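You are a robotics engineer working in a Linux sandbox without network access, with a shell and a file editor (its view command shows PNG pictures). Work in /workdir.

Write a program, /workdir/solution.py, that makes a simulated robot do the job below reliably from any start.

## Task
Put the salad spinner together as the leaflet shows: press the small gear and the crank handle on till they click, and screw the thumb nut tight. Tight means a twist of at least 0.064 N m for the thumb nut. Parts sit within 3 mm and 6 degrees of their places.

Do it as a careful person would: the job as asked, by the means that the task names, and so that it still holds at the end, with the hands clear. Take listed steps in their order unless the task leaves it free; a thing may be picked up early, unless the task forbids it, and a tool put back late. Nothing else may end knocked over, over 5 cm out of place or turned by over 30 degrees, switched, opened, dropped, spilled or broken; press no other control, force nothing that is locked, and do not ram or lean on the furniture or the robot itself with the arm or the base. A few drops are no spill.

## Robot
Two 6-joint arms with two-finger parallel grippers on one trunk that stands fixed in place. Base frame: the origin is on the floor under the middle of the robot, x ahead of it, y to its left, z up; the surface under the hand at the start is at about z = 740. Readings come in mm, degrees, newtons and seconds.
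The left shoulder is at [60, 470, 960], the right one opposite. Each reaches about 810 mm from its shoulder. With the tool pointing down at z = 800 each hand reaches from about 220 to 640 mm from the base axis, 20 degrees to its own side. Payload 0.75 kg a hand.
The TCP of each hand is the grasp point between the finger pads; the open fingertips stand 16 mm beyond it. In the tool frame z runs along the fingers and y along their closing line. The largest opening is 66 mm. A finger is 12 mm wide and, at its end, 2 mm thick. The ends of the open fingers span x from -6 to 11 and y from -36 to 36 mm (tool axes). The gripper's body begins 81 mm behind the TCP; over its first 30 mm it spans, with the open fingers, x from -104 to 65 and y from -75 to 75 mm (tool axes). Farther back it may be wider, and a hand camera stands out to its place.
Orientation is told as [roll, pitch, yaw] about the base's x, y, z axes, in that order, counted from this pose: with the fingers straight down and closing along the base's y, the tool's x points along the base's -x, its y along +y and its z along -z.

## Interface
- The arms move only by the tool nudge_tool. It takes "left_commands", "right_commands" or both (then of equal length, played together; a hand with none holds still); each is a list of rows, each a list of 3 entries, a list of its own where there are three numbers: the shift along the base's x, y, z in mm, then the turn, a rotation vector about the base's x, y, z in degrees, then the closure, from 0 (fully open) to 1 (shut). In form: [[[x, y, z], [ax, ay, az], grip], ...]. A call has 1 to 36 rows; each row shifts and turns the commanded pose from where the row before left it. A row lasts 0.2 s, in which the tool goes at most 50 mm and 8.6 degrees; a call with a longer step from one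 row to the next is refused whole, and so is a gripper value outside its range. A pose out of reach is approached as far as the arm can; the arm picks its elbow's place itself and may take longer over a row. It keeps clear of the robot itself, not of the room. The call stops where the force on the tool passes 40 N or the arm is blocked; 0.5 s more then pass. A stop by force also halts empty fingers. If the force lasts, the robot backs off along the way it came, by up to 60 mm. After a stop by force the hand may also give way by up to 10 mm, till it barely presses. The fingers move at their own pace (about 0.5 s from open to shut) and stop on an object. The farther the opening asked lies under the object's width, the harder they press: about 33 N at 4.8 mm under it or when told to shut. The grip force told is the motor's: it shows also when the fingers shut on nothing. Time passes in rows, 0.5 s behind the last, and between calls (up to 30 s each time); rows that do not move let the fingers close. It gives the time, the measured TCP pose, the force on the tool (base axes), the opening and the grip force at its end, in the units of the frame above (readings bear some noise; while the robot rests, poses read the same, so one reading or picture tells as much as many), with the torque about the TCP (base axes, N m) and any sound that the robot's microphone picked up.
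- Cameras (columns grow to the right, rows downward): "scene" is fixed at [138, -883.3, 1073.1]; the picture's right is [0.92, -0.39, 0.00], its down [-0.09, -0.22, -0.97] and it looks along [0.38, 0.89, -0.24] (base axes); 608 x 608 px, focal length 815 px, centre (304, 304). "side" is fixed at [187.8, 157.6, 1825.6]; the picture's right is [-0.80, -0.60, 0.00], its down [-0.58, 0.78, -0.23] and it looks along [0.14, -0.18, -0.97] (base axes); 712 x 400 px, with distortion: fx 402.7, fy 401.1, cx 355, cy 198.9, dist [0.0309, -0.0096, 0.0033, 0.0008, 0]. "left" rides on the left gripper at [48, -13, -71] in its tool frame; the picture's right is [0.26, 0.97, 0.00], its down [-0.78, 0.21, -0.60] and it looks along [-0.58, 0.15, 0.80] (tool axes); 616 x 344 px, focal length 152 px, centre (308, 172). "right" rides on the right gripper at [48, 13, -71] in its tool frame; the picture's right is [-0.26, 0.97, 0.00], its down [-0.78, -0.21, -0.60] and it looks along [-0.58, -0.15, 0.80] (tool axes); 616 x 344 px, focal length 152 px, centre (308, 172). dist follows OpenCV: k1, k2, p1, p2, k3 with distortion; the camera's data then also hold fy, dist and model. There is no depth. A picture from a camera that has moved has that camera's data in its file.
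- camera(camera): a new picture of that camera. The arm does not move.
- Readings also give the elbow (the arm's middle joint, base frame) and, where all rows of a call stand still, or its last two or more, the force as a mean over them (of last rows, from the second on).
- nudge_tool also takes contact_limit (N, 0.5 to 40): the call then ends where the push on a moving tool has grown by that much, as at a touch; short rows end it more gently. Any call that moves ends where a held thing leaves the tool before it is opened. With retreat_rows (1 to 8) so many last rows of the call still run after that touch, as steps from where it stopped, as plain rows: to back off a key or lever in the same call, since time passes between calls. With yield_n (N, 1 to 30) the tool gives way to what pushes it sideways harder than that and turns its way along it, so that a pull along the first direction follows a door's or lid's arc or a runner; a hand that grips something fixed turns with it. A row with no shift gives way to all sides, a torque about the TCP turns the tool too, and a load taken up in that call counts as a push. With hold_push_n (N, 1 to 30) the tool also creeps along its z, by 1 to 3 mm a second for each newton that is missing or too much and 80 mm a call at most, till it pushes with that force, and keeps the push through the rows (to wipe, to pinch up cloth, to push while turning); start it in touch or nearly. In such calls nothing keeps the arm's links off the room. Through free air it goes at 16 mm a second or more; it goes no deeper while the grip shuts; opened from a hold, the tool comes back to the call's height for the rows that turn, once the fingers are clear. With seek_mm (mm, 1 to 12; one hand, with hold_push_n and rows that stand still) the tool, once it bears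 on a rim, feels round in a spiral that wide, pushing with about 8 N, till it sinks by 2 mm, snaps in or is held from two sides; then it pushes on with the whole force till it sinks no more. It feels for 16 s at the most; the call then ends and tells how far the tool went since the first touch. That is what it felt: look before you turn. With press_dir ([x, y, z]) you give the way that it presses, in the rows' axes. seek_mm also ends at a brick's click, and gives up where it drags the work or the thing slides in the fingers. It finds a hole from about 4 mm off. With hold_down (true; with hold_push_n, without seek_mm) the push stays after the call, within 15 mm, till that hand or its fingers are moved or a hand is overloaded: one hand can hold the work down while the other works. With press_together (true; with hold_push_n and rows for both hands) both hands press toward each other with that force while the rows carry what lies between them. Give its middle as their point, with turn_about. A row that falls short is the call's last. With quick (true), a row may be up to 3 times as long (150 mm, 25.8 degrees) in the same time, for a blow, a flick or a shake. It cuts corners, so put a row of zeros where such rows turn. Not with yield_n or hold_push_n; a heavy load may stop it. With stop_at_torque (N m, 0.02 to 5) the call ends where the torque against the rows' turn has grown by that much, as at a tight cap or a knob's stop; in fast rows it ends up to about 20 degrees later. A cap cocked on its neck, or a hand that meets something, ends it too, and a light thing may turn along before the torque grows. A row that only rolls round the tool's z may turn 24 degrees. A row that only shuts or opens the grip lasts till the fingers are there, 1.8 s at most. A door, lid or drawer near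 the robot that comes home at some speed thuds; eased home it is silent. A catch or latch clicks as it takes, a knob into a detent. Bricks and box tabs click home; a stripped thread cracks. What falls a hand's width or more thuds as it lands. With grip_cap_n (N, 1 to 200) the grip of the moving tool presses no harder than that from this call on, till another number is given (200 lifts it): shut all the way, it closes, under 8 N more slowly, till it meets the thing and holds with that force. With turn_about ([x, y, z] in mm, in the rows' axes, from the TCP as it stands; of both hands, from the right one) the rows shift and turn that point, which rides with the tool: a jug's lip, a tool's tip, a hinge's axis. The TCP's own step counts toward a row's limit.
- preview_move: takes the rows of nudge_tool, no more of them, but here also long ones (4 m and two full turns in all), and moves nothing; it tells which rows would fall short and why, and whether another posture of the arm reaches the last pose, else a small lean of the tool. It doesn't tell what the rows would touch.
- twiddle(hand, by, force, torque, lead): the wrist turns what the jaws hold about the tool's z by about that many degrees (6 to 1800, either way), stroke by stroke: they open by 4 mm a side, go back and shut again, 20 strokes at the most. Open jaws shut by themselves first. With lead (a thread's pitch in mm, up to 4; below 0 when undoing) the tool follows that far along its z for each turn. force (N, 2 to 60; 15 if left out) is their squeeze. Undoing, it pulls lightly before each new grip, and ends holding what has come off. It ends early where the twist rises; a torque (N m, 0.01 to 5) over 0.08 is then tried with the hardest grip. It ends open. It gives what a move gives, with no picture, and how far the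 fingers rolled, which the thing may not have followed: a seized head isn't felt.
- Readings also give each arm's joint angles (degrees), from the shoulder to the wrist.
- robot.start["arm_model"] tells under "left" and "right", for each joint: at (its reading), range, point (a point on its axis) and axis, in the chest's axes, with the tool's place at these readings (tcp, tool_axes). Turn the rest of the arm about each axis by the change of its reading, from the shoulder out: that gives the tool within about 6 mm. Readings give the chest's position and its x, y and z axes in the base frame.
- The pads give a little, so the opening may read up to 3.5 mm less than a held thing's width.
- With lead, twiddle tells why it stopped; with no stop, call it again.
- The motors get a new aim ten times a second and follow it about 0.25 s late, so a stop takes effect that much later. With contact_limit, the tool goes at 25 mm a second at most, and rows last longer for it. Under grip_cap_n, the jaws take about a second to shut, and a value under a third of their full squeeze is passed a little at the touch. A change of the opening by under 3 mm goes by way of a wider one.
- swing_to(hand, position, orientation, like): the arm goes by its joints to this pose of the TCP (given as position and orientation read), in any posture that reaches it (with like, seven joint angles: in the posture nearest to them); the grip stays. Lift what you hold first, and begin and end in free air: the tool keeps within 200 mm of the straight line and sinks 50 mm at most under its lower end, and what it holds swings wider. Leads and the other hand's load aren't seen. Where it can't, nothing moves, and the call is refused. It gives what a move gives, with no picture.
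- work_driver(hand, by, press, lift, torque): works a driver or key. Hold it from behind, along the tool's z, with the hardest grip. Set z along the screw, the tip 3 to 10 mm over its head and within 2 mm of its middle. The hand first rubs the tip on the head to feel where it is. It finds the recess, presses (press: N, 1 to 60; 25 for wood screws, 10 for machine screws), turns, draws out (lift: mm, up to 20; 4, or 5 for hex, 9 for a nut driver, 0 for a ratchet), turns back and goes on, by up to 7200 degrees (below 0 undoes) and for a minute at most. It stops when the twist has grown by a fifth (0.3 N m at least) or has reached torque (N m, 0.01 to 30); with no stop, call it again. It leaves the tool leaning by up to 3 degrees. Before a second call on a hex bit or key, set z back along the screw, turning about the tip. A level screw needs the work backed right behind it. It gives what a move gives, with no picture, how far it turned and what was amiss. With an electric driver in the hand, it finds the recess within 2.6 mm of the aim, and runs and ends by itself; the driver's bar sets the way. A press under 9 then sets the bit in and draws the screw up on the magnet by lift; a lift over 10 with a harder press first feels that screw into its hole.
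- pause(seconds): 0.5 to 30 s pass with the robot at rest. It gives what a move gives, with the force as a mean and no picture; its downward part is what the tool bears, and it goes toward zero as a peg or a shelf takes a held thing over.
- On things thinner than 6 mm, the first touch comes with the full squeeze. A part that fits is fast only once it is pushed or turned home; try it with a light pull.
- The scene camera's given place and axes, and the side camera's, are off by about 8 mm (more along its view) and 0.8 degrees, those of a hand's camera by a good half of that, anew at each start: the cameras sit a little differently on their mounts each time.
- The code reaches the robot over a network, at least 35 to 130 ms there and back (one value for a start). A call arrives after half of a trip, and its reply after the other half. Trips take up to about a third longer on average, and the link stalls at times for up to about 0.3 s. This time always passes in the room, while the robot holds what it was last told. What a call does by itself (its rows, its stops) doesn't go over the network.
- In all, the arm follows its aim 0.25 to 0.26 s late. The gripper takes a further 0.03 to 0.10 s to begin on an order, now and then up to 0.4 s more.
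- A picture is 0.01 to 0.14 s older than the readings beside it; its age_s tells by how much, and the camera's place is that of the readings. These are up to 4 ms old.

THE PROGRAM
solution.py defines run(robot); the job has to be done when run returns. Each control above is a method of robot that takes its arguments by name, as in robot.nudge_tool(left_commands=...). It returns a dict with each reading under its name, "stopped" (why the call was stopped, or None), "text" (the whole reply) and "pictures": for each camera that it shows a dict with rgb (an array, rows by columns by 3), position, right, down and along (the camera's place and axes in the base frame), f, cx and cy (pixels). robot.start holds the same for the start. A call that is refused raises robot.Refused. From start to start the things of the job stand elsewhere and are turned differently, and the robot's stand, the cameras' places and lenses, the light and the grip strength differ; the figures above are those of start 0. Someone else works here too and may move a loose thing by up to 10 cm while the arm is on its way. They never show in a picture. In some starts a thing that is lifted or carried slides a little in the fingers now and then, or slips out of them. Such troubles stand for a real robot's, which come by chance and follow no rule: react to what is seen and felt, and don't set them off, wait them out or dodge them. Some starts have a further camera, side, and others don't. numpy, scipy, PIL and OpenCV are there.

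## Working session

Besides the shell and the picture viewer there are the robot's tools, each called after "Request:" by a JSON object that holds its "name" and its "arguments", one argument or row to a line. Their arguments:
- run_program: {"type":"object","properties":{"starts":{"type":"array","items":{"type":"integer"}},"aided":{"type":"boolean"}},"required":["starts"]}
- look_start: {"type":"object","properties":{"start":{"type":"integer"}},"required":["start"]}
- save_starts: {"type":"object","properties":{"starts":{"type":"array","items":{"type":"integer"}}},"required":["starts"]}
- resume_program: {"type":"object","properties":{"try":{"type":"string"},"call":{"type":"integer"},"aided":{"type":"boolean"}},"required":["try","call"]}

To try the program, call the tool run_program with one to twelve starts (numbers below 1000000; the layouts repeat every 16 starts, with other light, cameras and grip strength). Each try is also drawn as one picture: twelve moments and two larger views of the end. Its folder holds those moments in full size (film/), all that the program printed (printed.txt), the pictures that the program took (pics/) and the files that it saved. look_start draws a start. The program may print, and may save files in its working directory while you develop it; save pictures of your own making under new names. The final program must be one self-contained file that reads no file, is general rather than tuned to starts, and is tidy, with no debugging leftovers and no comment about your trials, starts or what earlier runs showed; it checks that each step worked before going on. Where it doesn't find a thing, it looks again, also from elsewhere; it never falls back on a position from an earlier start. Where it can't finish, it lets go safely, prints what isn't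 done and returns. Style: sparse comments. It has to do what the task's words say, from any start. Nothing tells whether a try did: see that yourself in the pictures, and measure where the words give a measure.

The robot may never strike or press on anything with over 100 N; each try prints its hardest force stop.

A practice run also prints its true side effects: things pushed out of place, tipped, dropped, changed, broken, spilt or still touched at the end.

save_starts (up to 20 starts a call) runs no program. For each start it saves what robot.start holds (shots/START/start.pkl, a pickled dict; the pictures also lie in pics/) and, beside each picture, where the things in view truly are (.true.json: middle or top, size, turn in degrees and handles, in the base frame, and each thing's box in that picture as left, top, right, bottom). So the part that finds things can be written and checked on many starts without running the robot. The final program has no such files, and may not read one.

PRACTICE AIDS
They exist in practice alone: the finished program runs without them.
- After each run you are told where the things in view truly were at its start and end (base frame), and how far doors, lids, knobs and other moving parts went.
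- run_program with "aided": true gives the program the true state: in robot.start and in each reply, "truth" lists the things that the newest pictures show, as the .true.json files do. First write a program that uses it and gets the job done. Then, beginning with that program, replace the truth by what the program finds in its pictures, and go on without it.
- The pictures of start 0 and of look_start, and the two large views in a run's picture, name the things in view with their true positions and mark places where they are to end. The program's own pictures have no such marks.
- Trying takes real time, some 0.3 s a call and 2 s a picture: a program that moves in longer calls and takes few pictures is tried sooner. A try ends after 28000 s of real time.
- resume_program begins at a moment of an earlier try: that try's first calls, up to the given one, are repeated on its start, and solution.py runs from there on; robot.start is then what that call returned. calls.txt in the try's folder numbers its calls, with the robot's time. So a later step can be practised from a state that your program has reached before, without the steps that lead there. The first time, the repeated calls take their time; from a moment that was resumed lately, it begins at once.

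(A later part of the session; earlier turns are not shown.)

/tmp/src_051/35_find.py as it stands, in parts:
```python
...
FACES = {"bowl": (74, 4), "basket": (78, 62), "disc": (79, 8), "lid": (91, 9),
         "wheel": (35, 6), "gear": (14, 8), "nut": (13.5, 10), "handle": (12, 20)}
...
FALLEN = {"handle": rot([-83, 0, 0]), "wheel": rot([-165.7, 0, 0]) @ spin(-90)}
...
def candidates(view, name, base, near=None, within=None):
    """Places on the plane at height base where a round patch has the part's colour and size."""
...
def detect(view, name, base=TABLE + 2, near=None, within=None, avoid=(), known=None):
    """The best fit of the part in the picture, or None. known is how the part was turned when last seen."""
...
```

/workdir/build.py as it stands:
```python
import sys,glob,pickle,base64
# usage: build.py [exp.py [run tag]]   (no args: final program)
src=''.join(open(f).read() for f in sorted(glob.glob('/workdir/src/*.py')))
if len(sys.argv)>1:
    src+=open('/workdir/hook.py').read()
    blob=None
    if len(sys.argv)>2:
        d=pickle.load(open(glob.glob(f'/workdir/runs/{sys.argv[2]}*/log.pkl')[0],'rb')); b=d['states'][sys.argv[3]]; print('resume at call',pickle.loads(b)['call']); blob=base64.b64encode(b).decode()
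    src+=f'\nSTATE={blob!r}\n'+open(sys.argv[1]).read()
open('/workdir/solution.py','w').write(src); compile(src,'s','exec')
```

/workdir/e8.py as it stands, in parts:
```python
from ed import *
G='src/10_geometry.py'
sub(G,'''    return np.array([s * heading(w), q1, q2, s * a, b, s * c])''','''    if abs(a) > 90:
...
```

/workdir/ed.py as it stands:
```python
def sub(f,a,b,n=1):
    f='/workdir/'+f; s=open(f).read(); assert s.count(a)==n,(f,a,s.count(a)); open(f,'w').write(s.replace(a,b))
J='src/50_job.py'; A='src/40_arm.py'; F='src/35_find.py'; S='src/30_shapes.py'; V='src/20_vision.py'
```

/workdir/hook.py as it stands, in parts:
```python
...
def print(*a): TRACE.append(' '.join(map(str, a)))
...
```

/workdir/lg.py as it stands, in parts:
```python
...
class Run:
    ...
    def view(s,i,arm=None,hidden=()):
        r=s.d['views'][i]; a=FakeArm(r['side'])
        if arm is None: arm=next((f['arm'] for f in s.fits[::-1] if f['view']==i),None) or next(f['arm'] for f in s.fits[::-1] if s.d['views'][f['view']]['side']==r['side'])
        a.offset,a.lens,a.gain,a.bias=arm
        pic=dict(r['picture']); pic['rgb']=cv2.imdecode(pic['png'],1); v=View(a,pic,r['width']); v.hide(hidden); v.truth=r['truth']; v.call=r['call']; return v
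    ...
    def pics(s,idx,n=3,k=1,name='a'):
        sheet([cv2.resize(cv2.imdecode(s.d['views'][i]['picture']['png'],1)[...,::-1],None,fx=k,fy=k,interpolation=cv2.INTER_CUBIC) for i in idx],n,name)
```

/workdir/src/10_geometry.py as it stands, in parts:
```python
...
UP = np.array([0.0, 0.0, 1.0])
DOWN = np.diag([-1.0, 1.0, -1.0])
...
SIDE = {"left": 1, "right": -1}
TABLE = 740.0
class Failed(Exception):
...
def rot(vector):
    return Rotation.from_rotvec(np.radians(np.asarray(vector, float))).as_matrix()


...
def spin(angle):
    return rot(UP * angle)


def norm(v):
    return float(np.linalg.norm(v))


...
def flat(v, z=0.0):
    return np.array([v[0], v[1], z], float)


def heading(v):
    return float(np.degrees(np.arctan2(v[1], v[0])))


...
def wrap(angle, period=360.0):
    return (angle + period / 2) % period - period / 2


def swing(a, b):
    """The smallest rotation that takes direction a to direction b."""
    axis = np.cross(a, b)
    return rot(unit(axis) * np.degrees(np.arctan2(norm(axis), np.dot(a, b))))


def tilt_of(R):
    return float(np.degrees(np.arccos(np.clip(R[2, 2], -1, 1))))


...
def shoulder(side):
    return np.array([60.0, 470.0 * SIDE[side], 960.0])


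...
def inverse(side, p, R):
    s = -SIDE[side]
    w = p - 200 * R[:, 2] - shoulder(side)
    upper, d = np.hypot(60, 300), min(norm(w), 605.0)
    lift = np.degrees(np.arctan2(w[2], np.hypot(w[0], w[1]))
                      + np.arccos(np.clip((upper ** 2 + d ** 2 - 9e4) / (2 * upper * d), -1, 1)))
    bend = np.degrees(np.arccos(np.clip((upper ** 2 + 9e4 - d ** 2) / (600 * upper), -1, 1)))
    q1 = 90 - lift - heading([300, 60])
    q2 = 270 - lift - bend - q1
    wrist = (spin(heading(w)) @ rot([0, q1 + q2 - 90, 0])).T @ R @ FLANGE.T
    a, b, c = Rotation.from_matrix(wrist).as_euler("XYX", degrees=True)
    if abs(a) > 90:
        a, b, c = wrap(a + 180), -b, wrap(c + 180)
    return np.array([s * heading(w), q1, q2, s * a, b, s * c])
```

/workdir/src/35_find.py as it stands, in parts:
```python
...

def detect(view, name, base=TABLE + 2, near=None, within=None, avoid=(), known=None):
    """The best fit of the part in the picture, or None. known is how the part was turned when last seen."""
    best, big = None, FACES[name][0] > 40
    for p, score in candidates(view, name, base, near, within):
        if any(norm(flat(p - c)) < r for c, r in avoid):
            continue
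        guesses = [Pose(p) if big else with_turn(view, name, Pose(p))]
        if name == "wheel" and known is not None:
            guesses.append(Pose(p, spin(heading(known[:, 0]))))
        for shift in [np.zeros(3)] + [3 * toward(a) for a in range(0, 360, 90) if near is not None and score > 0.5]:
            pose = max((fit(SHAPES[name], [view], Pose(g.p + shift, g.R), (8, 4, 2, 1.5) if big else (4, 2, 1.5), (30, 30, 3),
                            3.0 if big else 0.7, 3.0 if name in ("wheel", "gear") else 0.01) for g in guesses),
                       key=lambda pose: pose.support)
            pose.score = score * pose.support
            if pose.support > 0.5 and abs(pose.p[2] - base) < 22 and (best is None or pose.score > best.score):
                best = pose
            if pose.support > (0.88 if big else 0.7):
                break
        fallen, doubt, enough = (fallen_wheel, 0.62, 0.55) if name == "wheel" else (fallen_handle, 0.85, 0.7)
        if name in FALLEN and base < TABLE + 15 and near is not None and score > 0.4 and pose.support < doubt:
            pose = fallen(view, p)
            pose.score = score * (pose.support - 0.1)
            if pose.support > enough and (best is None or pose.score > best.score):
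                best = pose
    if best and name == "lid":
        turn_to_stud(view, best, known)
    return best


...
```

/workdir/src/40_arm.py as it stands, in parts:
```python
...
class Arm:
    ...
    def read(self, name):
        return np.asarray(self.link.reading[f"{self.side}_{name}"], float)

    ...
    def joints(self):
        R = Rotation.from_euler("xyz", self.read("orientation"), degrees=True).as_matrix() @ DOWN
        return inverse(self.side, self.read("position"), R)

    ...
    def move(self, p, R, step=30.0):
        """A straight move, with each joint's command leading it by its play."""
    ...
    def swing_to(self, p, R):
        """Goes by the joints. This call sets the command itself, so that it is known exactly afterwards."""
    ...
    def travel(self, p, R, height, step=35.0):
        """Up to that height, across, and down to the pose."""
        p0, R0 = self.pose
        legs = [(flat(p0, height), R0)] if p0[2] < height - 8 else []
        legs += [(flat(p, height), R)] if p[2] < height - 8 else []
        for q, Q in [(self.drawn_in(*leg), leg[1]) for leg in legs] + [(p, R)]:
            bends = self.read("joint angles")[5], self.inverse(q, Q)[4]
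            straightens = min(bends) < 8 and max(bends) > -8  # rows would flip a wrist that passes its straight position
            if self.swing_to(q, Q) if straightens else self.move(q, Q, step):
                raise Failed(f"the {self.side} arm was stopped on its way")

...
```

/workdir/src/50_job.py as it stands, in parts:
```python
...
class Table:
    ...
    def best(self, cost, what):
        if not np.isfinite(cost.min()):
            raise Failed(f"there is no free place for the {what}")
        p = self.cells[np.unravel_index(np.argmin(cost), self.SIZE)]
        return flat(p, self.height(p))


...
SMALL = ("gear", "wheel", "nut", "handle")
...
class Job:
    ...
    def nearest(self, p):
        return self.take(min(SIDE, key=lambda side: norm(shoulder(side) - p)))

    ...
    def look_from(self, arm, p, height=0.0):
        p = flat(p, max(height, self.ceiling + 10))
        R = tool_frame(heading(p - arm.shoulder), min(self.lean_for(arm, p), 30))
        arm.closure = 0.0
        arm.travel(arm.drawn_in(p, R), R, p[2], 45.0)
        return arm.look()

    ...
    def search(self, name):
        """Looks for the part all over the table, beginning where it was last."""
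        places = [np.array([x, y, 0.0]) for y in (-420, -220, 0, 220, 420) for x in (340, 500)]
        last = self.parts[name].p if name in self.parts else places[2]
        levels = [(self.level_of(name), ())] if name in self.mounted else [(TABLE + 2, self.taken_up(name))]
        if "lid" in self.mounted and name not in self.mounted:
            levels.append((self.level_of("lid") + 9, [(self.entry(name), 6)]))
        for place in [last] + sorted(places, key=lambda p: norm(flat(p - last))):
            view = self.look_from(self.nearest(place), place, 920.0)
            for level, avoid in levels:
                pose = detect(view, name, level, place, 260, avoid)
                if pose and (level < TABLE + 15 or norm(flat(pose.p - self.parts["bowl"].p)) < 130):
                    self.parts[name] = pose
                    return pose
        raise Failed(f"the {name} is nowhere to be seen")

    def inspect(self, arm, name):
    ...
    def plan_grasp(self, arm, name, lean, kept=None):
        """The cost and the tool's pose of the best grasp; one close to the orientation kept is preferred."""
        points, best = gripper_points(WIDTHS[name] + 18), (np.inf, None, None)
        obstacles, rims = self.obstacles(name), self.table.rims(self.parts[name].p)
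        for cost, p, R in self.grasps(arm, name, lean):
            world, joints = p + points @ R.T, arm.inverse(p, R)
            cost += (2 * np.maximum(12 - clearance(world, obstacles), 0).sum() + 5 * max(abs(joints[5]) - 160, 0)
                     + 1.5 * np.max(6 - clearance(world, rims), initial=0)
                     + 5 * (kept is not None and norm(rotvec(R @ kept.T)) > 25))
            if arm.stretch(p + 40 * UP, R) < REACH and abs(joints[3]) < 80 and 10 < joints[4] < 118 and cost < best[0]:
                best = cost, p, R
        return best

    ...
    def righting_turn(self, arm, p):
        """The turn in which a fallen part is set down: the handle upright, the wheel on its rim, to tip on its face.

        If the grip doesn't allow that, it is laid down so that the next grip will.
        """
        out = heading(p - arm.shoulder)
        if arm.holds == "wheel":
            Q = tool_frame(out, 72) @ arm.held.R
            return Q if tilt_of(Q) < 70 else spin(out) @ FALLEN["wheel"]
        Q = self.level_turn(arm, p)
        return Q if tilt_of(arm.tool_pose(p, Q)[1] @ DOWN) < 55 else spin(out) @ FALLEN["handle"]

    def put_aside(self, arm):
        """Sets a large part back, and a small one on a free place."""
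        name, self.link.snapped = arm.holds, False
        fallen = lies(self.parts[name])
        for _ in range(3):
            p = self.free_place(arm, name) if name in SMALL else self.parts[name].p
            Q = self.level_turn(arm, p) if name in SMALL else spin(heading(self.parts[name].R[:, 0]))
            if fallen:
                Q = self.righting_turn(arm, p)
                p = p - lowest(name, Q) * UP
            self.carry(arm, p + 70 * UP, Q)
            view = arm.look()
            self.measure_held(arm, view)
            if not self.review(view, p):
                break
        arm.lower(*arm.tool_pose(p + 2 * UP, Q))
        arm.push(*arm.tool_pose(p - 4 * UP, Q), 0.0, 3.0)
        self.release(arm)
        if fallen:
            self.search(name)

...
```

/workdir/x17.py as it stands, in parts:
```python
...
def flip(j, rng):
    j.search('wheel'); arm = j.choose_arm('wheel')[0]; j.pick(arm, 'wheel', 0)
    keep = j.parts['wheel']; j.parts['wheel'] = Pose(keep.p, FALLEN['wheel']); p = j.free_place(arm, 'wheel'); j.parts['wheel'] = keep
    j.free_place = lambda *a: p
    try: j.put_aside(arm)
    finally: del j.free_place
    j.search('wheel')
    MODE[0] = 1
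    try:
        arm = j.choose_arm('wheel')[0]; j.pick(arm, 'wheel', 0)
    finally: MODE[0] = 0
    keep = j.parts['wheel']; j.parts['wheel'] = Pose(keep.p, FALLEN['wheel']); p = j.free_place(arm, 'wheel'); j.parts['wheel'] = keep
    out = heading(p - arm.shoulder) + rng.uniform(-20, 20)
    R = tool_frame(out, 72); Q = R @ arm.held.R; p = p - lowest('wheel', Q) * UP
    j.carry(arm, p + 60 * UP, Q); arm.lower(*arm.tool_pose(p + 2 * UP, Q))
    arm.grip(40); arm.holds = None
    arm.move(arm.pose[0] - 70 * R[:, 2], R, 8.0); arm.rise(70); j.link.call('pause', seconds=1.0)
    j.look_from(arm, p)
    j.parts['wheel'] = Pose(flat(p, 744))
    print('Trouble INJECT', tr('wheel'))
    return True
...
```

```bash
cd /workdir; for s in 89 91 93 90; do echo "=== $s"; awk '/^== 4/{c++} c>=1' runs/052_start$s/trace.txt | cut -c1-250 | head -32; done; grep -B8 -A3 "left arm was stopped" runs/052_start90/trace.txt | cut -c1-250
```

```text
=== 89
== 4 at call 180 clock 221.0 pics 40 cpu 34 wall 443
Trouble: the wheel is nowhere to be seen.
Trouble: the wheel is nowhere to be seen.
=== 91
== 4 at call 169 clock 201.9 pics 38 cpu 31 wall 411
 173 search: wheel (318.9,-258.3,744.0 y-67 t0.0 s0.63/131) T(324,-265 z744 y-66 t0)
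 180 grip: 0 -> 21.0 tcp 319.9,-256.5,769.2 T(326,-265 z744 y-67 t0)
 181 pick: wheel (319.4,-258.8,744.3 y-67 t0.3 s0.69/211) r lean0 q6 -70 str339 w21.0 held 1.9,0.0,24.9 T(326,-264 z769 y-67 t0)
 181 free_place: 456.0,-304.0,744.0
 192 push: 0.0 (456.8,-304.6,743.7 y-157 t0.2) T(450,-304 z744 y-157 t0) F-0
 193 grip: 34.5 -> 34.8 tcp 459.5,-303.5,769.0 T(450,-304 z744 y-157 t0)
 194 release: r lean0 q6 2 str439 T(450,-304 z744 y-157 t0)
 197 search: wheel (456.4,-303.7,744.8 y-157 t0.1 s0.61/129) T(450,-304 z744 y-157 t0)
 204 grip: 0 -> 20.9 tcp 463.0,-300.1,767.2 T(449,-302 z744 y-156 t0)
 205 pick: wheel (456.9,-303.8,744.8 y-157 t0.2 s0.70/198) r lean36 q6 3 str556 w20.9 held -7.4,-0.0,22.2 T(449,-302 z769 y-156 t0)
 205 free_place: 456.0,-304.0,744.0
Trouble: swing_to was refused: it found no way there; nothing moved.
 207 free_place: 456.0,-304.0,744.0
 218 push: 0.0 (459.8,-303.0,746.4 y-157 t0.9) T(453,-303 z744 y-157 t1) F-2
 219 grip: 34.5 -> 34.6 tcp 466.7,-300.4,769.4 T(454,-302 z744 y-157 t0)
 220 release: r lean34 q6 3 str558 T(454,-302 z744 y-157 t0)
 223 search: wheel (460.1,-302.4,744.5 y-157 t0.1 s0.66/135) T(454,-302 z744 y-157 t0)
 230 grip: 0 -> 21.0 tcp 464.1,-303.5,770.2 T(454,-304 z744 y-157 t0)
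 231 pick: wheel (460.2,-302.8,744.0 y-157 t0.1 s0.66/200) r lean0 q6 3 str438 w21.0 held 3.3,0.0,26.2 T(454,-303 z768 y-157 t0)
 231 free_place: 456.0,-304.0,744.0
   [232] stopped in row 6 (right hand): the held thing left the tool; the commanded pose is now the measured one
Trouble: the right arm was stopped on its way.
=== 93
== 4 at call 190 clock 238.2 pics 41 cpu 36 wall 484
 194 search: wheel (365.0,-265.6,743.6 y-96 t0.1 s0.58/118) T(367,-272 z744 y-96 t0)
 201 grip: 0 -> 21.1 tcp 364.8,-263.6,769.4 T(367,-272 z744 y-95 t0)
 202 pick: wheel (364.8,-265.9,744.1 y-96 t0.4 s0.67/215) r lean0 q6 -51 str371 w21.1 held 2.3,-0.0,25.3 T(367,-272 z770 y-96 t0)
 202 free_place: 408.0,-212.0,744.0
 212 push: 0.0 (408.8,-211.3,744.0 y-144 t0.3) T(404,-214 z744 y-143 t0) F2
 213 grip: 34.5 -> 34.9 tcp 411.2,-209.6,769.6 T(404,-214 z744 y-143 t0)
 214 release: r lean0 q6 -1 str443 T(404,-214 z744 y-143 t0)
 217 search: wheel (408.8,-211.1,744.2 y-143 t0.1 s0.63/130) T(404,-214 z744 y-143 t0)
 224 grip: 0 -> 20.8 tcp 416.4,-205.5,768.0 T(404,-214 z744 y-143 t0)
 225 pick: wheel (409.3,-210.9,745.1 y-143 t0.4 s0.70/217) r lean36 q6 -1 str562 w20.8 held -6.2,-0.0,23.8 T(404,-214 z768 y-143 t1)
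 225 free_place: 408.0,-212.0,744.0
Trouble: swing_to was refused: it found no way there; nothing moved.
 227 free_place: 420.0,-164.0,744.0
   [232] right hand out of reach, approached as far as the arm can: row 2 (row 2: joint 2 at its end (1 is at the shoulder); short by 8.0 mm and 0.0 degrees)
   [234] right hand out of reach, approached as far as the arm can: row 1 (row 1: joint 2 at its end (1 is at the shoulder); short by 7.0 mm and 1.0 degrees)
   [236] right hand out of reach, approached as far as the arm can: row 1 (row 1: joint 2 at its end (1 is at the shoulder); short by 8.0 mm and 0.0 degrees)
   [237] right hand out of reach, approached as far as the arm can: row 1 (row 1: joint 2 at its end (1 is at the shoulder); short by 5.0 mm and 0.0 degrees)
 238 push: 0.0 (413.3,-172.3,745.4 y-140 t0.5) T(409,-176 z744 y-139 t0) F-3
 239 grip: 34.5 -> 34.8 tcp 420.1,-167.6,768.8 T(408,-176 z744 y-139 t0)
 240 release: r lean36 q6 -2 str582 T(408,-176 z744 y-139 t0)
 243 search: wheel (412.8,-172.9,744.6 y-139 t0.0 s0.64/135) T(408,-176 z744 y-139 t0)
 250 grip: 0 -> 20.8 tcp 414.6,-172.3,769.6 T(409,-177 z744 y-140 t0)
 251 pick: wheel (412.6,-172.6,744.2 y-140 t0.1 s0.71/214) r lean0 q6 -1 str465 w20.8 held 1.7,0.0,25.4 T(409,-177 z767 y-140 t0)
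 251 free_place: 408.0,-212.0,744.0
 262 push: 0.0 (410.8,-209.9,744.2 y-144 t0.7) T(406,-213 z744 y-143 t0) F2
 263 grip: 34.5 -> 35.0 tcp 412.1,-209.0,769.6 T(406,-213 z744 y-143 t0)
 264 release: r lean1 q6 -0 str439 T(406,-213 z744 y-143 t0)
 267 search: wheel (410.6,-209.9,744.3 y-143 t0.1 s0.63/131) T(406,-213 z744 y-143 t0)
 274 grip: 0 -> 20.9 tcp 417.8,-205.2,767.5 T(406,-213 z744 y-143 t0)
 275 pick: wheel (411.2,-209.6,744.9 y-143 t0.1 s0.74/222) r lean36 q6 -1 str562 w20.9 held -6.9,0.0,22.9 T(406,-213 z769 y-143 t0)
 275 free_place: 408.0,-212.0,744.0
=== 90
== 4 at call 222 clock 261.3 pics 46 cpu 35 wall 517
 226 search: wheel (389.6,-314.2,744.1 y58 t0.2 s0.71/151) T(381,-310 z744 y57 t0)
 233 grip: 0 -> 21.0 tcp 388.6,-315.3,769.9 T(382,-309 z744 y57 t0)
 234 pick: wheel (389.2,-313.8,744.3 y58 t0.3 s0.77/241) r lean0 q6 145 str366 w21.0 held 1.5,-0.0,25.6 T(382,-309 z770 y57 t0)
 234 free_place: 464.0,-308.0,744.0
 245 push: 0.0 (465.5,-308.1,743.5 y-158 t0.2) T(443,-316 z744 y-159 t0) F-1
 246 grip: 34.5 -> 35.0 tcp 468.4,-307.0,769.6 T(443,-316 z744 y-159 t0)
 247 release: r lean1 q6 -2 str445 T(443,-316 z744 y-159 t0)
 250 search: wheel (464.9,-308.2,744.7 y-158 t0.1 s0.72/153) T(443,-316 z744 y-159 t0)
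 257 grip: 0 -> 20.9 tcp 473.1,-304.8,767.3 T(443,-316 z744 y-159 t0)
 258 pick: wheel (466.3,-307.7,744.9 y-158 t0.2 s0.77/233) r lean36 q6 -2 str561 w20.9 held -7.3,-0.0,22.5 T(443,-315 z771 y-159 t0)
 258 free_place: 464.0,-308.0,744.0
Trouble: swing_to was refused: it found no way there; nothing moved.
 260 free_place: 468.0,-308.0,744.0
 270 push: 0.0 (468.3,-308.5,743.8 y-158 t0.2) T(446,-317 z744 y-159 t0) F-1
 271 grip: 34.5 -> 35.0 tcp 475.4,-305.9,766.5 T(446,-317 z744 y-159 t0)
 272 release: r lean36 q6 -2 str566 T(446,-317 z744 y-159 t0)
 275 search: wheel (467.5,-308.9,744.6 y-158 t0.0 s0.73/155) T(446,-317 z744 y-159 t0)
 282 grip: 0 -> 21.0 tcp 469.9,-307.7,768.4 T(446,-316 z744 y-159 t0)
 283 pick: wheel (467.8,-309.0,744.1 y-158 t0.1 s0.77/240) r lean0 q6 -2 str442 w22.3 held 2.5,-0.0,24.3 T(446,-316 z741 y-158 t20)
 283 free_place: 464.0,-308.0,744.0
 294 push: 0.0 (465.2,-307.1,744.1 y-158 t0.3) T(443,-315 z744 y-159 t0) F-1
 295 grip: 34.5 -> 35.1 tcp 474.5,-303.9,776.2 T(443,-315 z744 y-159 t0)
 296 release: r lean20 q6 -1 str518 T(443,-315 z744 y-159 t0)
 299 search: wheel (464.9,-307.5,744.3 y-158 t0.1 s0.73/154) T(443,-315 z744 y-159 t0)
 306 grip: 0 -> 21.2 tcp 474.2,-303.8,767.5 T(443,-315 z744 y-159 t0)
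 307 pick: wheel (465.9,-306.7,744.9 y-158 t0.2 s0.78/245) r lean36 q6 -2 str564 w21.2 held -6.1,0.0,23.4 T(444,-315 z767 y-160 t2)
 307 free_place: 464.0,-308.0,744.0
Trouble: swing_to was refused: it found no way there; nothing moved.
 125 grip: 38 -> 38.0 tcp 383.3,1.4,786.2 T(381,-310 z744 y57 t0)
 126 release: l lean1 q6 -2 str580 T(381,-310 z744 y57 t0)
 129 seated: True (382.6,2.9,749.8 y0 t0.6 s0.92/197) rel -0.5,0.4,-0.6 T(379,5 z749 y-135 t0)
== 2 at call 129 clock 173.7 pics 26 cpu 30 wall 330
 131 inspect: basket (382.3,2.7,750.0 y0 t0.6 s0.94/197) T(379,5 z749 y-135 t0)
 140 grip: 0 -> 10.9 tcp 575.4,276.9,770.3 T(381,-310 z744 y57 t0)
 141 pick: disc (572.2,276.5,743.1 y-0 t0.6 s1.00/180) l lean2 q6 -23 str546 w10.9 held 4.3,-0.0,27.0 T(571,277 z768 y-95 t0)
   [143] stopped in row 3 (left hand): the held thing left the tool; the commanded pose is now the measured one
Trouble: the left arm was stopped on its way.
 145 seated: False (572.2,276.5,743.1 y-0 t0.6 s1.00/180) rel 190.0,273.2,-64.9 T(574,272 z744 y-98 t0)
 147 inspect: basket (382.4,3.0,750.0 y0 t0.6 s0.91/195) T(379,5 z749 y-135 t0)
 156 grip: 0 -> 10.7 tcp 577.6,270.6,770.1 T(381,-310 z744 y57 t0)
```

```bash
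cd /workdir; cat > t66.py <<'E'
from lg import *
r=Run('052_start89')
st=pickle.loads(r.d['states']['4']); print(st['job']['parts']['wheel'][1]['p'], st['job']['parts']['bowl'][1]['p'])
idx=[i for i,v in enumerate(r.d['views']) if v['call']>=180][:6]
print(idx,[r.d['views'][i]['call'] for i in idx])
for f in r.fits:
    if f['view'] in idx[:3]: print(f['view'],f['name'],f['by2'],f['guess'][0],f['result'][0],round(f['result'][2],2),f['result'][3]) if f['by2']=='detect' else None
r.pics(idx,3,0.8)
v=r.view(idx[0]); print(candidates(v,'wheel',742,st['job']['parts']['wheel'][1]['p'],260))
E
python3 t66.py; head -20 runs/052_start89/trace.txt | cut -c1-400
```

```text
[ 316.4  -350.62  743.31] [361.36  31.96 742.07]
[39, 40, 41, 42, 43, 44] [180, 184, 186, 188, 190, 192]
39 lid detect [360.78  31.72 818.64] [361.22  32.76 818.9 ] 0.91 203
40 wheel detect [ 317.4  -349.62  742.  ] [ 316.29 -349.06  743.9 ] 0.41 88
40 wheel detect [ 320.4  -349.62  742.  ] [ 318.12 -349.03  743.92] 0.3 65
40 wheel detect [ 317.4  -346.62  742.  ] [ 317.23 -348.06  743.57] 0.27 59
40 wheel detect [ 314.4  -349.62  742.  ] [ 315.98 -349.2   743.94] 0.45 97
40 wheel detect [ 317.4  -352.62  742.  ] [ 316.29 -349.24  744.06] 0.39 84
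40 wheel detect [ 401.4  -583.62  742.  ] [ 402.99 -587.92  741.87] 0.18 25
40 wheel detect [ 451.4  -553.62  742.  ] [ 453.95 -552.28  741.97] 0.15 16
40 wheel detect [ 293.4  -351.62  829.  ] [ 292.78 -354.14  828.53] 0.04 15
40 wheel detect [ 296.4  -351.62  829.  ] [ 296.28 -351.95  828.95] 0.03 9
40 wheel detect [ 293.4  -348.62  829.  ] [ 291.61 -347.12  829.08] 0.04 13
40 wheel detect [ 290.4  -351.62  829.  ] [ 289.   -352.65  828.22] 0.07 23
40 wheel detect [ 293.4  -354.62  829.  ] [ 292.72 -354.71  828.65] 0.03 10
40 wheel detect [ 373.4  -545.62  829.  ] [ 373.01 -546.31  827.6 ] 0.11 26
40 wheel detect [ 371.4  -493.62  829.  ] [ 371.41 -493.96  829.45] 0.12 23
41 wheel detect [ 315. -347.  742.] [ 315.45 -347.34  742.62] 0.48 114
41 wheel detect [ 318. -347.  742.] [ 316.14 -347.63  743.18] 0.29 68
41 wheel detect [ 315. -344.  742.] [ 315.35 -347.25  742.84] 0.5 121
41 wheel detect [ 312. -347.  742.] [ 315.13 -347.12  742.21] 0.46 107
41 wheel detect [ 315. -350.  742.] [ 315.37 -347.65  742.94] 0.5 116
41 wheel detect [ 419. -665.  742.] [ 419.79 -664.35  742.01] 0.22 25
41 wheel detect [ 422. -665.  742.] [ 420.73 -663.05  741.79] 0.24 26
41 wheel detect [ 419. -662.  742.] [ 420.38 -663.26  741.92] 0.23 27
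41 wheel detect [ 416. -665.  742.] [ 417.91 -664.99  742.26] 0.17 20
41 wheel detect [ 419. -668.  742.] [ 419.99 -664.89  741.8 ] 0.19 21
41 wheel detect [ 401. -585.  742.] [ 404.9  -589.24  742.39] 0.19 18
41 wheel detect [ 491. -513.  742.] [ 488.6  -515.27  741.88] 0.1 9
41 wheel detect [ 297. -371.  829.] [ 296.9  -372.12  829.04] 0.08 22
41 wheel detect [ 300. -371.  829.] [ 299.59 -369.92  828.9 ] 0.03 9
41 wheel detect [ 297. -368.  829.] [ 295.94 -369.97  828.98] 0.05 13
41 wheel detect [ 294. -371.  829.] [ 293.49 -371.73  829.95] 0.11 31
41 wheel detect [ 297. -374.  829.] [ 295.76 -373.44  828.03] 0.11 32
41 wheel detect [ 367. -559.  829.] [ 368.71 -560.56  828.86] 0.15 25
41 wheel detect [ 370. -559.  829.] [ 370.15 -561.96  827.54] 0.16 24
41 wheel detect [ 367. -556.  829.] [ 368.16 -555.42  828.65] 0.15 22
41 wheel detect [ 364. -559.  829.] [ 364.91 -561.09  829.39] 0.12 19
41 wheel detect [ 367. -562.  829.] [ 366.45 -560.83  829.33] 0.14 23
[]
 21 survey: bowl(0.8,-6.3,1.8) basket(5.7,-3.1,-0.7) disc(3.4,-5.8,-0.2) lid(-2.8,-9.4,0.7) wheel(-3.4,-8.4,-0.7) gear(-1.1,-11.4,2.1) nut(-0.7,-1.7,2.2) handle(-1.5,-6.7,-0.4) front 272 
    l[1.0,-0.0,0.1,-1.1,-2.0,3.4] lens 3.0,-3.3,-3.3 0.3,0.2,-0.2 r[-0.9,0.0,0.2,-0.5,1.6,-3.2] lens -7.4,-0.8,4.8 -0.0,0.3,-0.3
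== 0 at call 21 clock 36.6 pics 10 cpu 25 wall 89
 25 inspect: bowl (466.4,30.1,742.2 y-0 t1.0 s0.99/242) T(465,35 z740 y-90 t0)
 25 choose_spot: 356.0,40.0,740.0
 35 grip: 0 -> 26.5 tcp 290.5,9.4,759.3 T(313,-335 z744 y134 t0)
 36 pick: nut (288.2,5.7,739.9 y-0 t0.0 s0.82/47) r lean1 q6 3 str532 w26.5 held 4.5,0.0,19.4 T(286,13 z767 y60 t2)
 36 free_place: 344.0,-220.0,744.0
 46 push: 0.0 (345.9,-219.0,744.6 y-23 t0.8) T(349,-212 z744 y35 t1) F1
 47 grip: 39.7 -> 39.2 tcp 349.7,-216.3,768.4 T(313,-335 z744 y134 t0)
 48 release: r lean2 q6 3 str383 T(313,-335 z744 y134 t0)
 52 inspect: bowl (465.9,31.1,742.0 y-0 t1.1 s1.00/242) T(465,35 z740 y-90 t0)
 58 grip: 0 -> 3.3 tcp 410.4,93.9,820.6 T(313,-335 z744 y134 t0)
 63 lower: BLOCKED -0.3,-3.1,4.1
 64 grip: 30 -> 30.5 tcp 300.5,100.7,818.2 T(313,-335 z744 y134 t0)
 67 inspect: bowl (358.1,36.8,742.0 y-0 t1.1 s1.00/239) T(357,40 z740 y-87 t0)
== 1 at call 67 clock 111.0 pics 16 cpu 28 wall 206
 69 inspect: bowl (357.9,37.0,742.1 y-0 t1.4 s1.00/243) T(357,40 z740 y-87 t0)
 78 grip: 0 -> 23.8 tcp 383.5,348.7,772.9 T(313,-335 z744 y134 t0)
 79 pick: basket (382.2,349.6,744.4 y0 t0.4 s0.93/151) l lean0 q6 4 str349 w23.8 held 1.6,0.0,28.6 T(378,351 z768 y-93 t0)
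```

View /workdir/v/a.png

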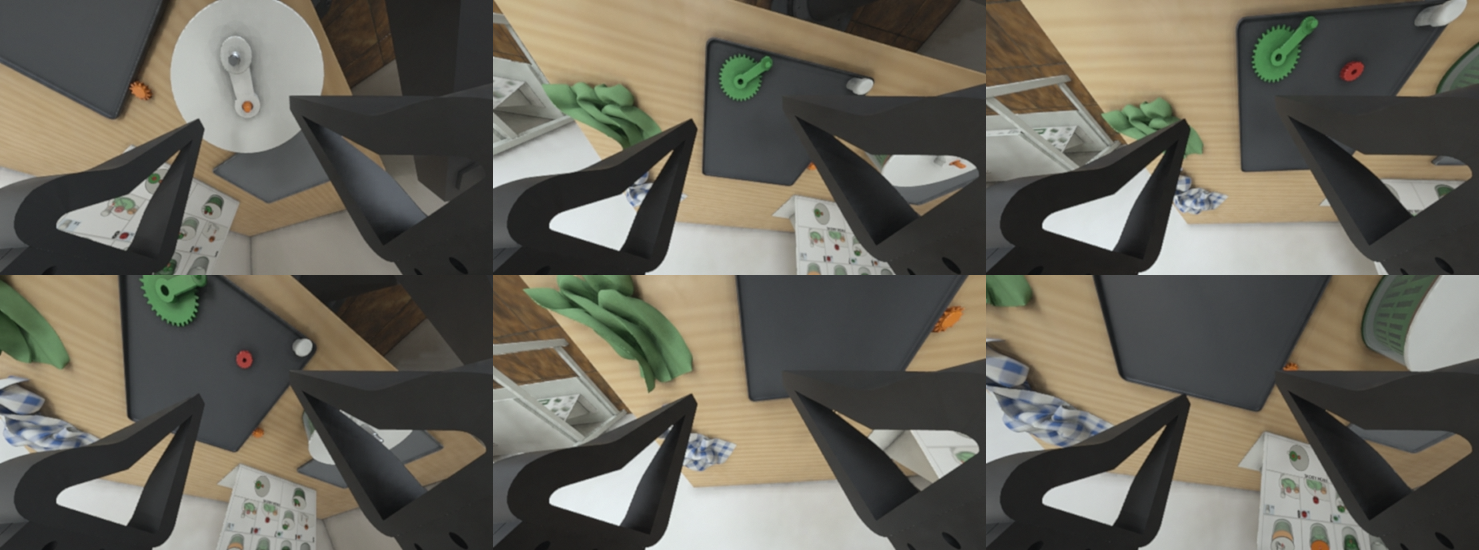

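```bash
cd /workdir; cat > t69.py <<'E'
from lg import *
from collections import defaultdict
T=defaultdict(list); Fa=defaultdict(list)
for d in sorted(glob.glob('runs/04[4-9]*/log.pkl')+glob.glob('runs/05*/log.pkl')):
    tag=d.split('/')[1]; r=Run(tag); best=defaultdict(lambda:[-1,-1])
    for f in r.fits:
        if f['by2']!='detect' or f['name'] not in FACES: continue
        v=r.d['views'][f['view']]; t=v['truth'].get(f['name'])
        if not t or 'centre' not in t or t.get('tilt',0)>10: continue
        p,R,s,c=f['result']; dist=norm(flat(p-np.array(t['centre']))); dz=abs(p[2]-t['foot_top_z'][0])
        k=(f['view'],f['name'])
        if dist<(45 if f['view']<10 else 35) and dz<15: best[k][0]=max(best[k][0],s)
        elif dist>70 and abs(p[2]-f['guess'][0][2])<22: best[k][1]=max(best[k][1],s)
    for (vi,n),(a,b) in best.items():
        if a>=0: T[n,vi<10].append((a,tag,vi))
        if b>=0: Fa[n,vi<10].append((b,tag,vi))
for k in sorted(T):
    a=np.array([x[0] for x in T[k]]); b=sorted(Fa[k])[::-1]
    print(k,len(a),'true pct',np.percentile(a,[0,2,5,10,25,50]),'false',len(b),[(round(x[0],2),x[1][:3]+x[1][9:],x[2]) for x in b[:5]])
print([(round(x[0],2),x[1],x[2]) for x in sorted(T['wheel',False])[:25]])
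E
python3 t69.py; cat src/30_shapes.py
```

```text
('basket', False) 115 true pct [0.86 0.9  0.91 0.91 0.93 0.95] false 0 []
('basket', True) 128 true pct [0.   0.16 0.19 0.34 0.85 0.92] false 148 [(0.36, '04467', 3), (0.33, '04582', 3), (0.32, '05193', 3), (0.31, '04585', 5), (0.3, '05085', 5)]
('bowl', False) 190 true pct [0.84 0.87 0.89 0.92 0.98 0.99] false 121 [(0.26, '04477', 13), (0.23, '04584', 16), (0.19, '04588', 16), (0.18, '047103', 17), (0.17, '05293', 16)]
('bowl', True) 168 true pct [0.56 0.78 0.81 0.82 0.86 0.91] false 187 [(0.4, '05289', 2), (0.38, '05189', 2), (0.26, '05293', 3), (0.26, '05193', 3), (0.26, '05092', 4)]
('disc', False) 125 true pct [0.18 0.65 0.96 0.97 0.99 1.  ] false 0 []
('disc', True) 265 true pct [0.42 0.52 0.9  0.99 1.   1.  ] false 11 [(1.0, '05290', 5), (1.0, '04474', 5), (0.97, '05290', 3), (0.97, '05190', 3), (0.97, '05090', 3)]
('gear', False) 141 true pct [0.17 0.6  0.72 0.79 0.83 0.88] false 2 [(0.18, '04477', 11), (0.05, '04468', 15)]
('gear', True) 147 true pct [0.15 0.17 0.31 0.5  0.56 0.69] false 9 [(0.33, '04471', 4), (0.31, '05290', 0), (0.26, '04474', 4), (0.23, '04474', 5), (0.21, '04472', 5)]
('handle', False) 88 true pct [0.01 0.09 0.36 0.64 0.77 0.92] false 14 [(0.15, '04470', 64), (0.13, '04580', 15), (0.11, '04586', 75), (0.11, '04472', 12), (0.1, '04470', 16)]
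('handle', True) 126 true pct [0.02 0.16 0.58 0.64 0.75 0.89] false 178 [(0.75, '04584', 1), (0.75, '04471', 2), (0.72, '04471', 0), (0.71, '04587', 5), (0.68, '05085', 4)]
('lid', False) 163 true pct [0.02 0.4  0.82 0.84 0.87 0.92] false 0 []
('lid', True) 257 true pct [0.12 0.64 0.89 0.94 0.99 1.  ] false 201 [(0.8, '04583', 4), (0.74, '05290', 5), (0.71, '04474', 5), (0.7, '04477', 5), (0.67, '04576', 3)]
('nut', False) 180 true pct [0.09 0.71 0.73 0.75 0.83 0.9 ] false 0 []
('nut', True) 148 true pct [0.08 0.16 0.2  0.66 0.8  0.91] false 0 []
('wheel', False) 325 true pct [0.02 0.13 0.17 0.44 0.63 0.71] false 56 [(0.36, '05189', 70), (0.32, '05289', 48), (0.27, '05092', 20), (0.27, '05289', 59), (0.25, '05190', 53)]
('wheel', True) 150 true pct [0.06 0.08 0.11 0.13 0.54 0.68] false 191 [(0.51, '04582', 3), (0.46, '04473', 0), (0.44, '04466', 3), (0.44, '04587', 3), (0.42, '04582', 0)]
[(0.02, '050_start92', 13), (0.04, '051_start90', 12), (0.07, '052_start90', 12), (0.07, '044_start73', 12), (0.08, '045_start85', 13), (0.11, '051_start91', 50), (0.12, '044_start74', 12), (0.13, '045_start82', 13), (0.13, '044_start69', 13), (0.14, '044_start72', 12), (0.14, '044_start66', 12), (0.14, '051_start91', 63), (0.14, '051_start91', 62), (0.14, '051_start93', 57), (0.16, '050_start90', 19), (0.17, '052_start89', 53), (0.17, '052_start89', 42), (0.18, '045_start88', 13), (0.2, '047_start104', 12), (0.26, '051_start89', 55), (0.26, '051_start89', 67), (0.28, '051_start89', 64), (0.28, '051_start93', 64), (0.31, '051_start89', 51), (0.32, '051_start89', 52)]

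# ---------------------------------------------------------------- the parts' shapes

def circle(radius, z, x=0.0, count=48):
    a = np.linspace(0, 2 * np.pi, count, endpoint=False)
    return np.c_[x + radius * np.cos(a), radius * np.sin(a), np.full(count, float(z))]


def turned(*profile, x=0.0, count=48):
    return np.vstack([circle(r, z, x, count) for r, z in profile])


def teeth(count, profile, z0, z1):
    tooth = np.array([(r, s * half, z) for r, half in profile for s in (1, -1) for z in (z0, z1)], float)
    return [tooth @ spin(360 * i / count).T for i in range(count)]


def bar(x0, x1, half, z0, z1):
    return np.array([(x, y, z) for x in (x0, x1) for y in (-half, half) for z in (z0, z1)], float)


class Shape:
    """Convex solids whose joint outline shows in one colour, and rings that bound a colour or a dark hole."""

    def __init__(self, colour, solids, rings=()):
        self.colour, self.solids, self.rings = colour, solids, rings

    def outline(self, view, p, R, spacing=2.0):
        """Visible edges as (points in the part's frame, pixels, outward normals, colour)."""
        found = []
        hulls = []
        for solid in self.solids:
            uv = view.pixels(p + solid @ R.T)
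            order = cv2.convexHull(uv.astype(np.float32), returnPoints=False).ravel()
            hulls.append((solid[order], uv[order]))
        if hulls:
            points, uv, normals = map(np.vstack, zip(*(self.along(view, p, R, *h, spacing) for h in hulls)))
            mask = np.zeros(np.array(view.rgb.shape[:2]) * 2, np.uint8)
            for _, corners in hulls:
                cv2.fillConvexPoly(mask, np.rint(corners * 32).astype(np.int32), 1, shift=4)
            free = view.sample(mask.astype(np.float32), (uv + normals) * 2) < 0.4
            found.append((points[free], uv[free], normals[free], self.colour))
        for ring, colour, side in self.rings:
            points, uv, normals = self.along(view, p, R, ring, view.pixels(p + ring @ R.T), spacing / 2)
            found.append((points, uv, normals * side, colour))
        visible = []
        for points, uv, normals, colour in found:
            keep = np.minimum(view.sample(view.clear(), uv), view.sample(view.clear(), uv + normals)) > 0.9
            visible.append((points[keep], uv[keep], normals[keep], colour))
        return [edge for edge in visible if len(edge[0])]

    @staticmethod
    def along(view, p, R, corners, uv, spacing):
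        step = np.roll(uv, -1, 0) - uv
        length = np.maximum(np.linalg.norm(step, axis=1), 1e-6)
        ends = np.cumsum(length)
        count = int(np.clip(ends[-1] / spacing, 8, 260))
        at = (np.arange(count) + 0.5) * ends[-1] / count
        i = np.searchsorted(ends, at)
        points = corners[i] + (np.roll(corners, -1, 0) - corners)[i] * (1 - (ends[i] - at) / length[i])[:, None]
        sense = np.sign(np.sum(uv[:, 0] * step[:, 1] - uv[:, 1] * step[:, 0]))
        return points, view.pixels(p + points @ R.T), sense * np.c_[step[i, 1], -step[i, 0]] / length[i, None]


class Pose:
    """A part's pose: p is the middle of its underside, R's third column its axis."""

    def __init__(self, p, R=np.eye(3), support=0.0, count=0, info=None):
        self.p, self.R, self.support, self.count, self.info = np.array(p, float), R, support, count, info

    def at(self, x=0.0, z=0.0):
        return self.p + self.R @ [x, 0, z]


def fit(shape, views, guess, spans=(6, 3, 2, 1.5), shift=(30, 30, 30), tilt=5.0, turn=0.01, axes=np.eye(3)):
    """Fits the shape's edges to the pictures. shift, tilt and turn say how well the guess is known on those axes."""
    sigma = np.r_[shift, np.ones(2) * tilt, turn]
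    pose = lambda v: (guess.p + axes @ v[:3], rot(axes @ v[3:]) @ guess.R)
    x, H, seen = np.zeros(6), None, []

    def misses(v):
        p, R = pose(v)
        return np.concatenate([np.sum((w.pixels(p + m @ R.T) - e) * n, 1) * k for w, m, n, e, k in seen])

    for span in spans:
        seen = [(view, points, normals, *view.edges(uv, normals, colour, span))
                for view in views for points, uv, normals, colour in shape.outline(view, *pose(x))]
        if not seen:
            return Pose(guess.p, guess.R)
        x, H = solve(misses, x, max(0.35, span / 5), lambda v: v / sigma, steps=3)
    sure = np.concatenate([k for *_, k in seen])
    hits = (np.abs(misses(x)) < 0.9 * sure) & (sure > 0.25)
    return Pose(*pose(x), float(hits.mean()), int(hits.sum()), H)


STUD, PIN = 49.5, 48.0
SHAPES = {
    "bowl": Shape("ring", [], [(circle(74, 4), "ring", 1)]),
    "basket": Shape("green", [turned((62, 0), (78, 60), (78, 64))]),
    "disc": Shape("orange", [turned((79, 7.5), (79, 10.5))]),
    "lid": Shape("white", [turned((91, 6), (91, 9))], [(circle(6, 21), "dark", 1)]),
    "gear": Shape("orange", [turned((11.5, 0), (11.5, 10), (10.5, 13.5), count=24)]
                  + teeth(12, [(11, 2.0), (16.3, 0.7)], 0, 10)),
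    "wheel": Shape("green", [turned((33, 0), (33, 8)), turned((11, 8), (11, 22), count=24), bar(0, PIN + 3, 5.7, 16, 22),
                             turned((9.2, 21), (9.2, 22), x=PIN, count=24), turned((4, 22), (4, 37), x=PIN, count=16)]
                   + teeth(30, [(32.5, 2.0), (37.5, 0.7)], 0, 8), [(circle(5.3, 22), "dark", 1)]),
    "nut": Shape("red", [turned((9, 0), (13.5, 3), (13.5, 14), count=32)]),
    "handle": Shape("white", [turned((9.5, 0), (9.5, 20), count=32), turned((9.5, 16), (12, 20), (12, 26), (9, 30), count=32)]),
}
HELD = {**SHAPES, "basket": Shape("green", SHAPES["basket"].solids, [
    (circle(74.4, 56), "green", -1), (circle(69.3, 36.5), "green", 1), (circle(67.5, 30), "green", -1)])}
WHEEL_FROM_BELOW = Shape("green", SHAPES["wheel"].solids, [(circle(5.3, 0), "dark", 1)])
STUD_TIP = Shape("dark", [turned((4, -9), (4, -1), (3.2, 0), count=16)])
```

```bash
cd /workdir; cat > e9.py <<'E'
from ed import *
G='src/10_geometry.py'
sub(G,'''    if abs(a) > 90:
        a, b, c = wrap(a + 180), -b, wrap(c + 180)
''','')
sub(A,'''            bends = self.read("joint angles")[5], self.inverse(q, Q)[4]
            straightens = min(bends) < 8 and max(bends) > -8  # rows would flip a wrist that passes its straight position
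            if self.swing_to(q, Q) if straightens else self.move(q, Q, step):
''','''            flipped = self.read("joint angles")[5] < 0
            if self.swing_to(q, Q) if flipped else self.move(q, Q, step):
''')
sub(J,'''abs(joints[3]) < 80 and 10 < joints[4] < 118''','''abs(joints[3]) < 100 and 12 < joints[4] < 118''')
s=open('/workdir/'+J).read()
a=s.index('        out = heading(p - arm.shoulder)\n        if arm.holds == "wheel":'); b=s.index('    def put_aside')
s=s[:a]+'''        out, wheel = heading(p - arm.shoulder), arm.holds == "wheel"
        Q = tool_frame(out - 70 * SIDE[arm.side], 72 if wheel else 48) @ arm.held.R
        if tilt_of(Q) > (70 if wheel else 15):
            return spin(out) @ FALLEN[arm.holds]
        return Q if wheel else swing(Q[:, 2], UP) @ Q

'''+s[b:]
open('/workdir/'+J,'w').write(s)
sub(F,'''def detect(view, name, base=TABLE + 2, near=None, within=None, avoid=(), known=None):''','''def detect(view, name, base=TABLE + 2, near=None, within=None, avoid=(), known=None, least=0.5):''')
sub(F,'''if pose.support > 0.5 and abs(pose.p[2] - base) < 22''','''if pose.support > least and abs(pose.p[2] - base) < 22''')
sub(J,'''        for place in [last] + sorted(places, key=lambda p: norm(flat(p - last))):
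            view = self.look_from(self.nearest(place), place, 920.0)
            for level, avoid in levels:
                pose = detect(view, name, level, place, 260, avoid)
                if pose and (level < TABLE + 15 or norm(flat(pose.p - self.parts["bowl"].p)) < 130):
                    self.parts[name] = pose
                    return pose
        raise Failed(f"the {name} is nowhere to be seen")
''','''        found, least = [], 0.3 if name in SMALL and name not in self.mounted else 0.5
        for place in [last] + sorted(places, key=lambda p: norm(flat(p - last))):
            view = self.look_from(self.nearest(place), place, 920.0)
            found += [pose for level, avoid in levels for pose in [detect(view, name, level, place, 260, avoid, least=least)]
                      if pose and (level < TABLE + 15 or norm(flat(pose.p - self.parts["bowl"].p)) < 130)]
            if any(pose.support > 0.5 for pose in found):
                break
        if not found:
            raise Failed(f"the {name} is nowhere to be seen")
        self.parts[name] = max(found, key=lambda pose: (pose.support > 0.5, pose.score))
        return self.parts[name]
''')
E
python3 e9.py; cat > t67.py <<'E'
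from dev import *
tool_frame=lambda yaw,lean: spin(yaw) @ rot([0, -lean, 0]) @ DOWN
for side in SIDE:
  sh=shoulder(side)
  for lean,zs in ((72,(830,900,990)),(48,(765,835,940))):
    for reach in (380,430,480):
        print(side,lean,reach,[ (np.round(inverse(side,p,R)[3:]),round(norm(p-200*R[:,2]-sh))) for z in zs for p in [flat(sh+[reach,0,0],z)] for R in [tool_frame(-70*SIDE[side],lean)]])
E
python3 t67.py
```

```text
left 72 380 [(array([  73.,   78., -154.]), 368), (array([  72.,   81., -144.]), 362), (array([  70.,   86., -129.]), 374)]
left 72 430 [(array([  75.,   78., -147.]), 412), (array([  73.,   81., -138.]), 406), (array([  72.,   85., -125.]), 417)]
left 72 480 [(array([  76.,   78., -139.]), 457), (array([  74.,   80., -131.]), 452), (array([  73.,   84., -119.]), 461)]
left 48 380 [(array([  66.,   54., -147.]), 363), (array([  60.,   59., -136.]), 358), (array([  52.,   70., -119.]), 375)]
left 48 430 [(array([  64.,   56., -139.]), 409), (array([  59.,   61., -129.]), 404), (array([  52.,   70., -114.]), 420)]
left 48 480 [(array([  61.,   58., -130.]), 455), (array([  57.,   63., -122.]), 451), (array([  52.,   71., -109.]), 465)]
right 72 380 [(array([  73.,   78., -154.]), 368), (array([  72.,   81., -144.]), 362), (array([  70.,   86., -129.]), 374)]
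right 72 430 [(array([  75.,   78., -147.]), 412), (array([  73.,   81., -138.]), 406), (array([  72.,   85., -125.]), 417)]
right 72 480 [(array([  76.,   78., -139.]), 457), (array([  74.,   80., -131.]), 452), (array([  73.,   84., -119.]), 461)]
right 48 380 [(array([  66.,   54., -147.]), 363), (array([  60.,   59., -136.]), 358), (array([  52.,   70., -119.]), 375)]
right 48 430 [(array([  64.,   56., -139.]), 409), (array([  59.,   61., -129.]), 404), (array([  52.,   70., -114.]), 420)]
right 48 480 [(array([  61.,   58., -130.]), 455), (array([  57.,   63., -122.]), 451), (array([  52.,   71., -109.]), 465)]
```

```bash
cd /workdir; sed -i 's/out - 70 \* SIDE\[arm.side\]/out - 80 * SIDE[arm.side]/' src/50_job.py; sed -i 's/out = heading(p - arm.shoulder) + rng.uniform(-20, 20)/out = heading(p - arm.shoulder) + 80 + rng.uniform(-10, 25)/' x17.py; python3 build.py x17.py
```

```text
(no output)
```

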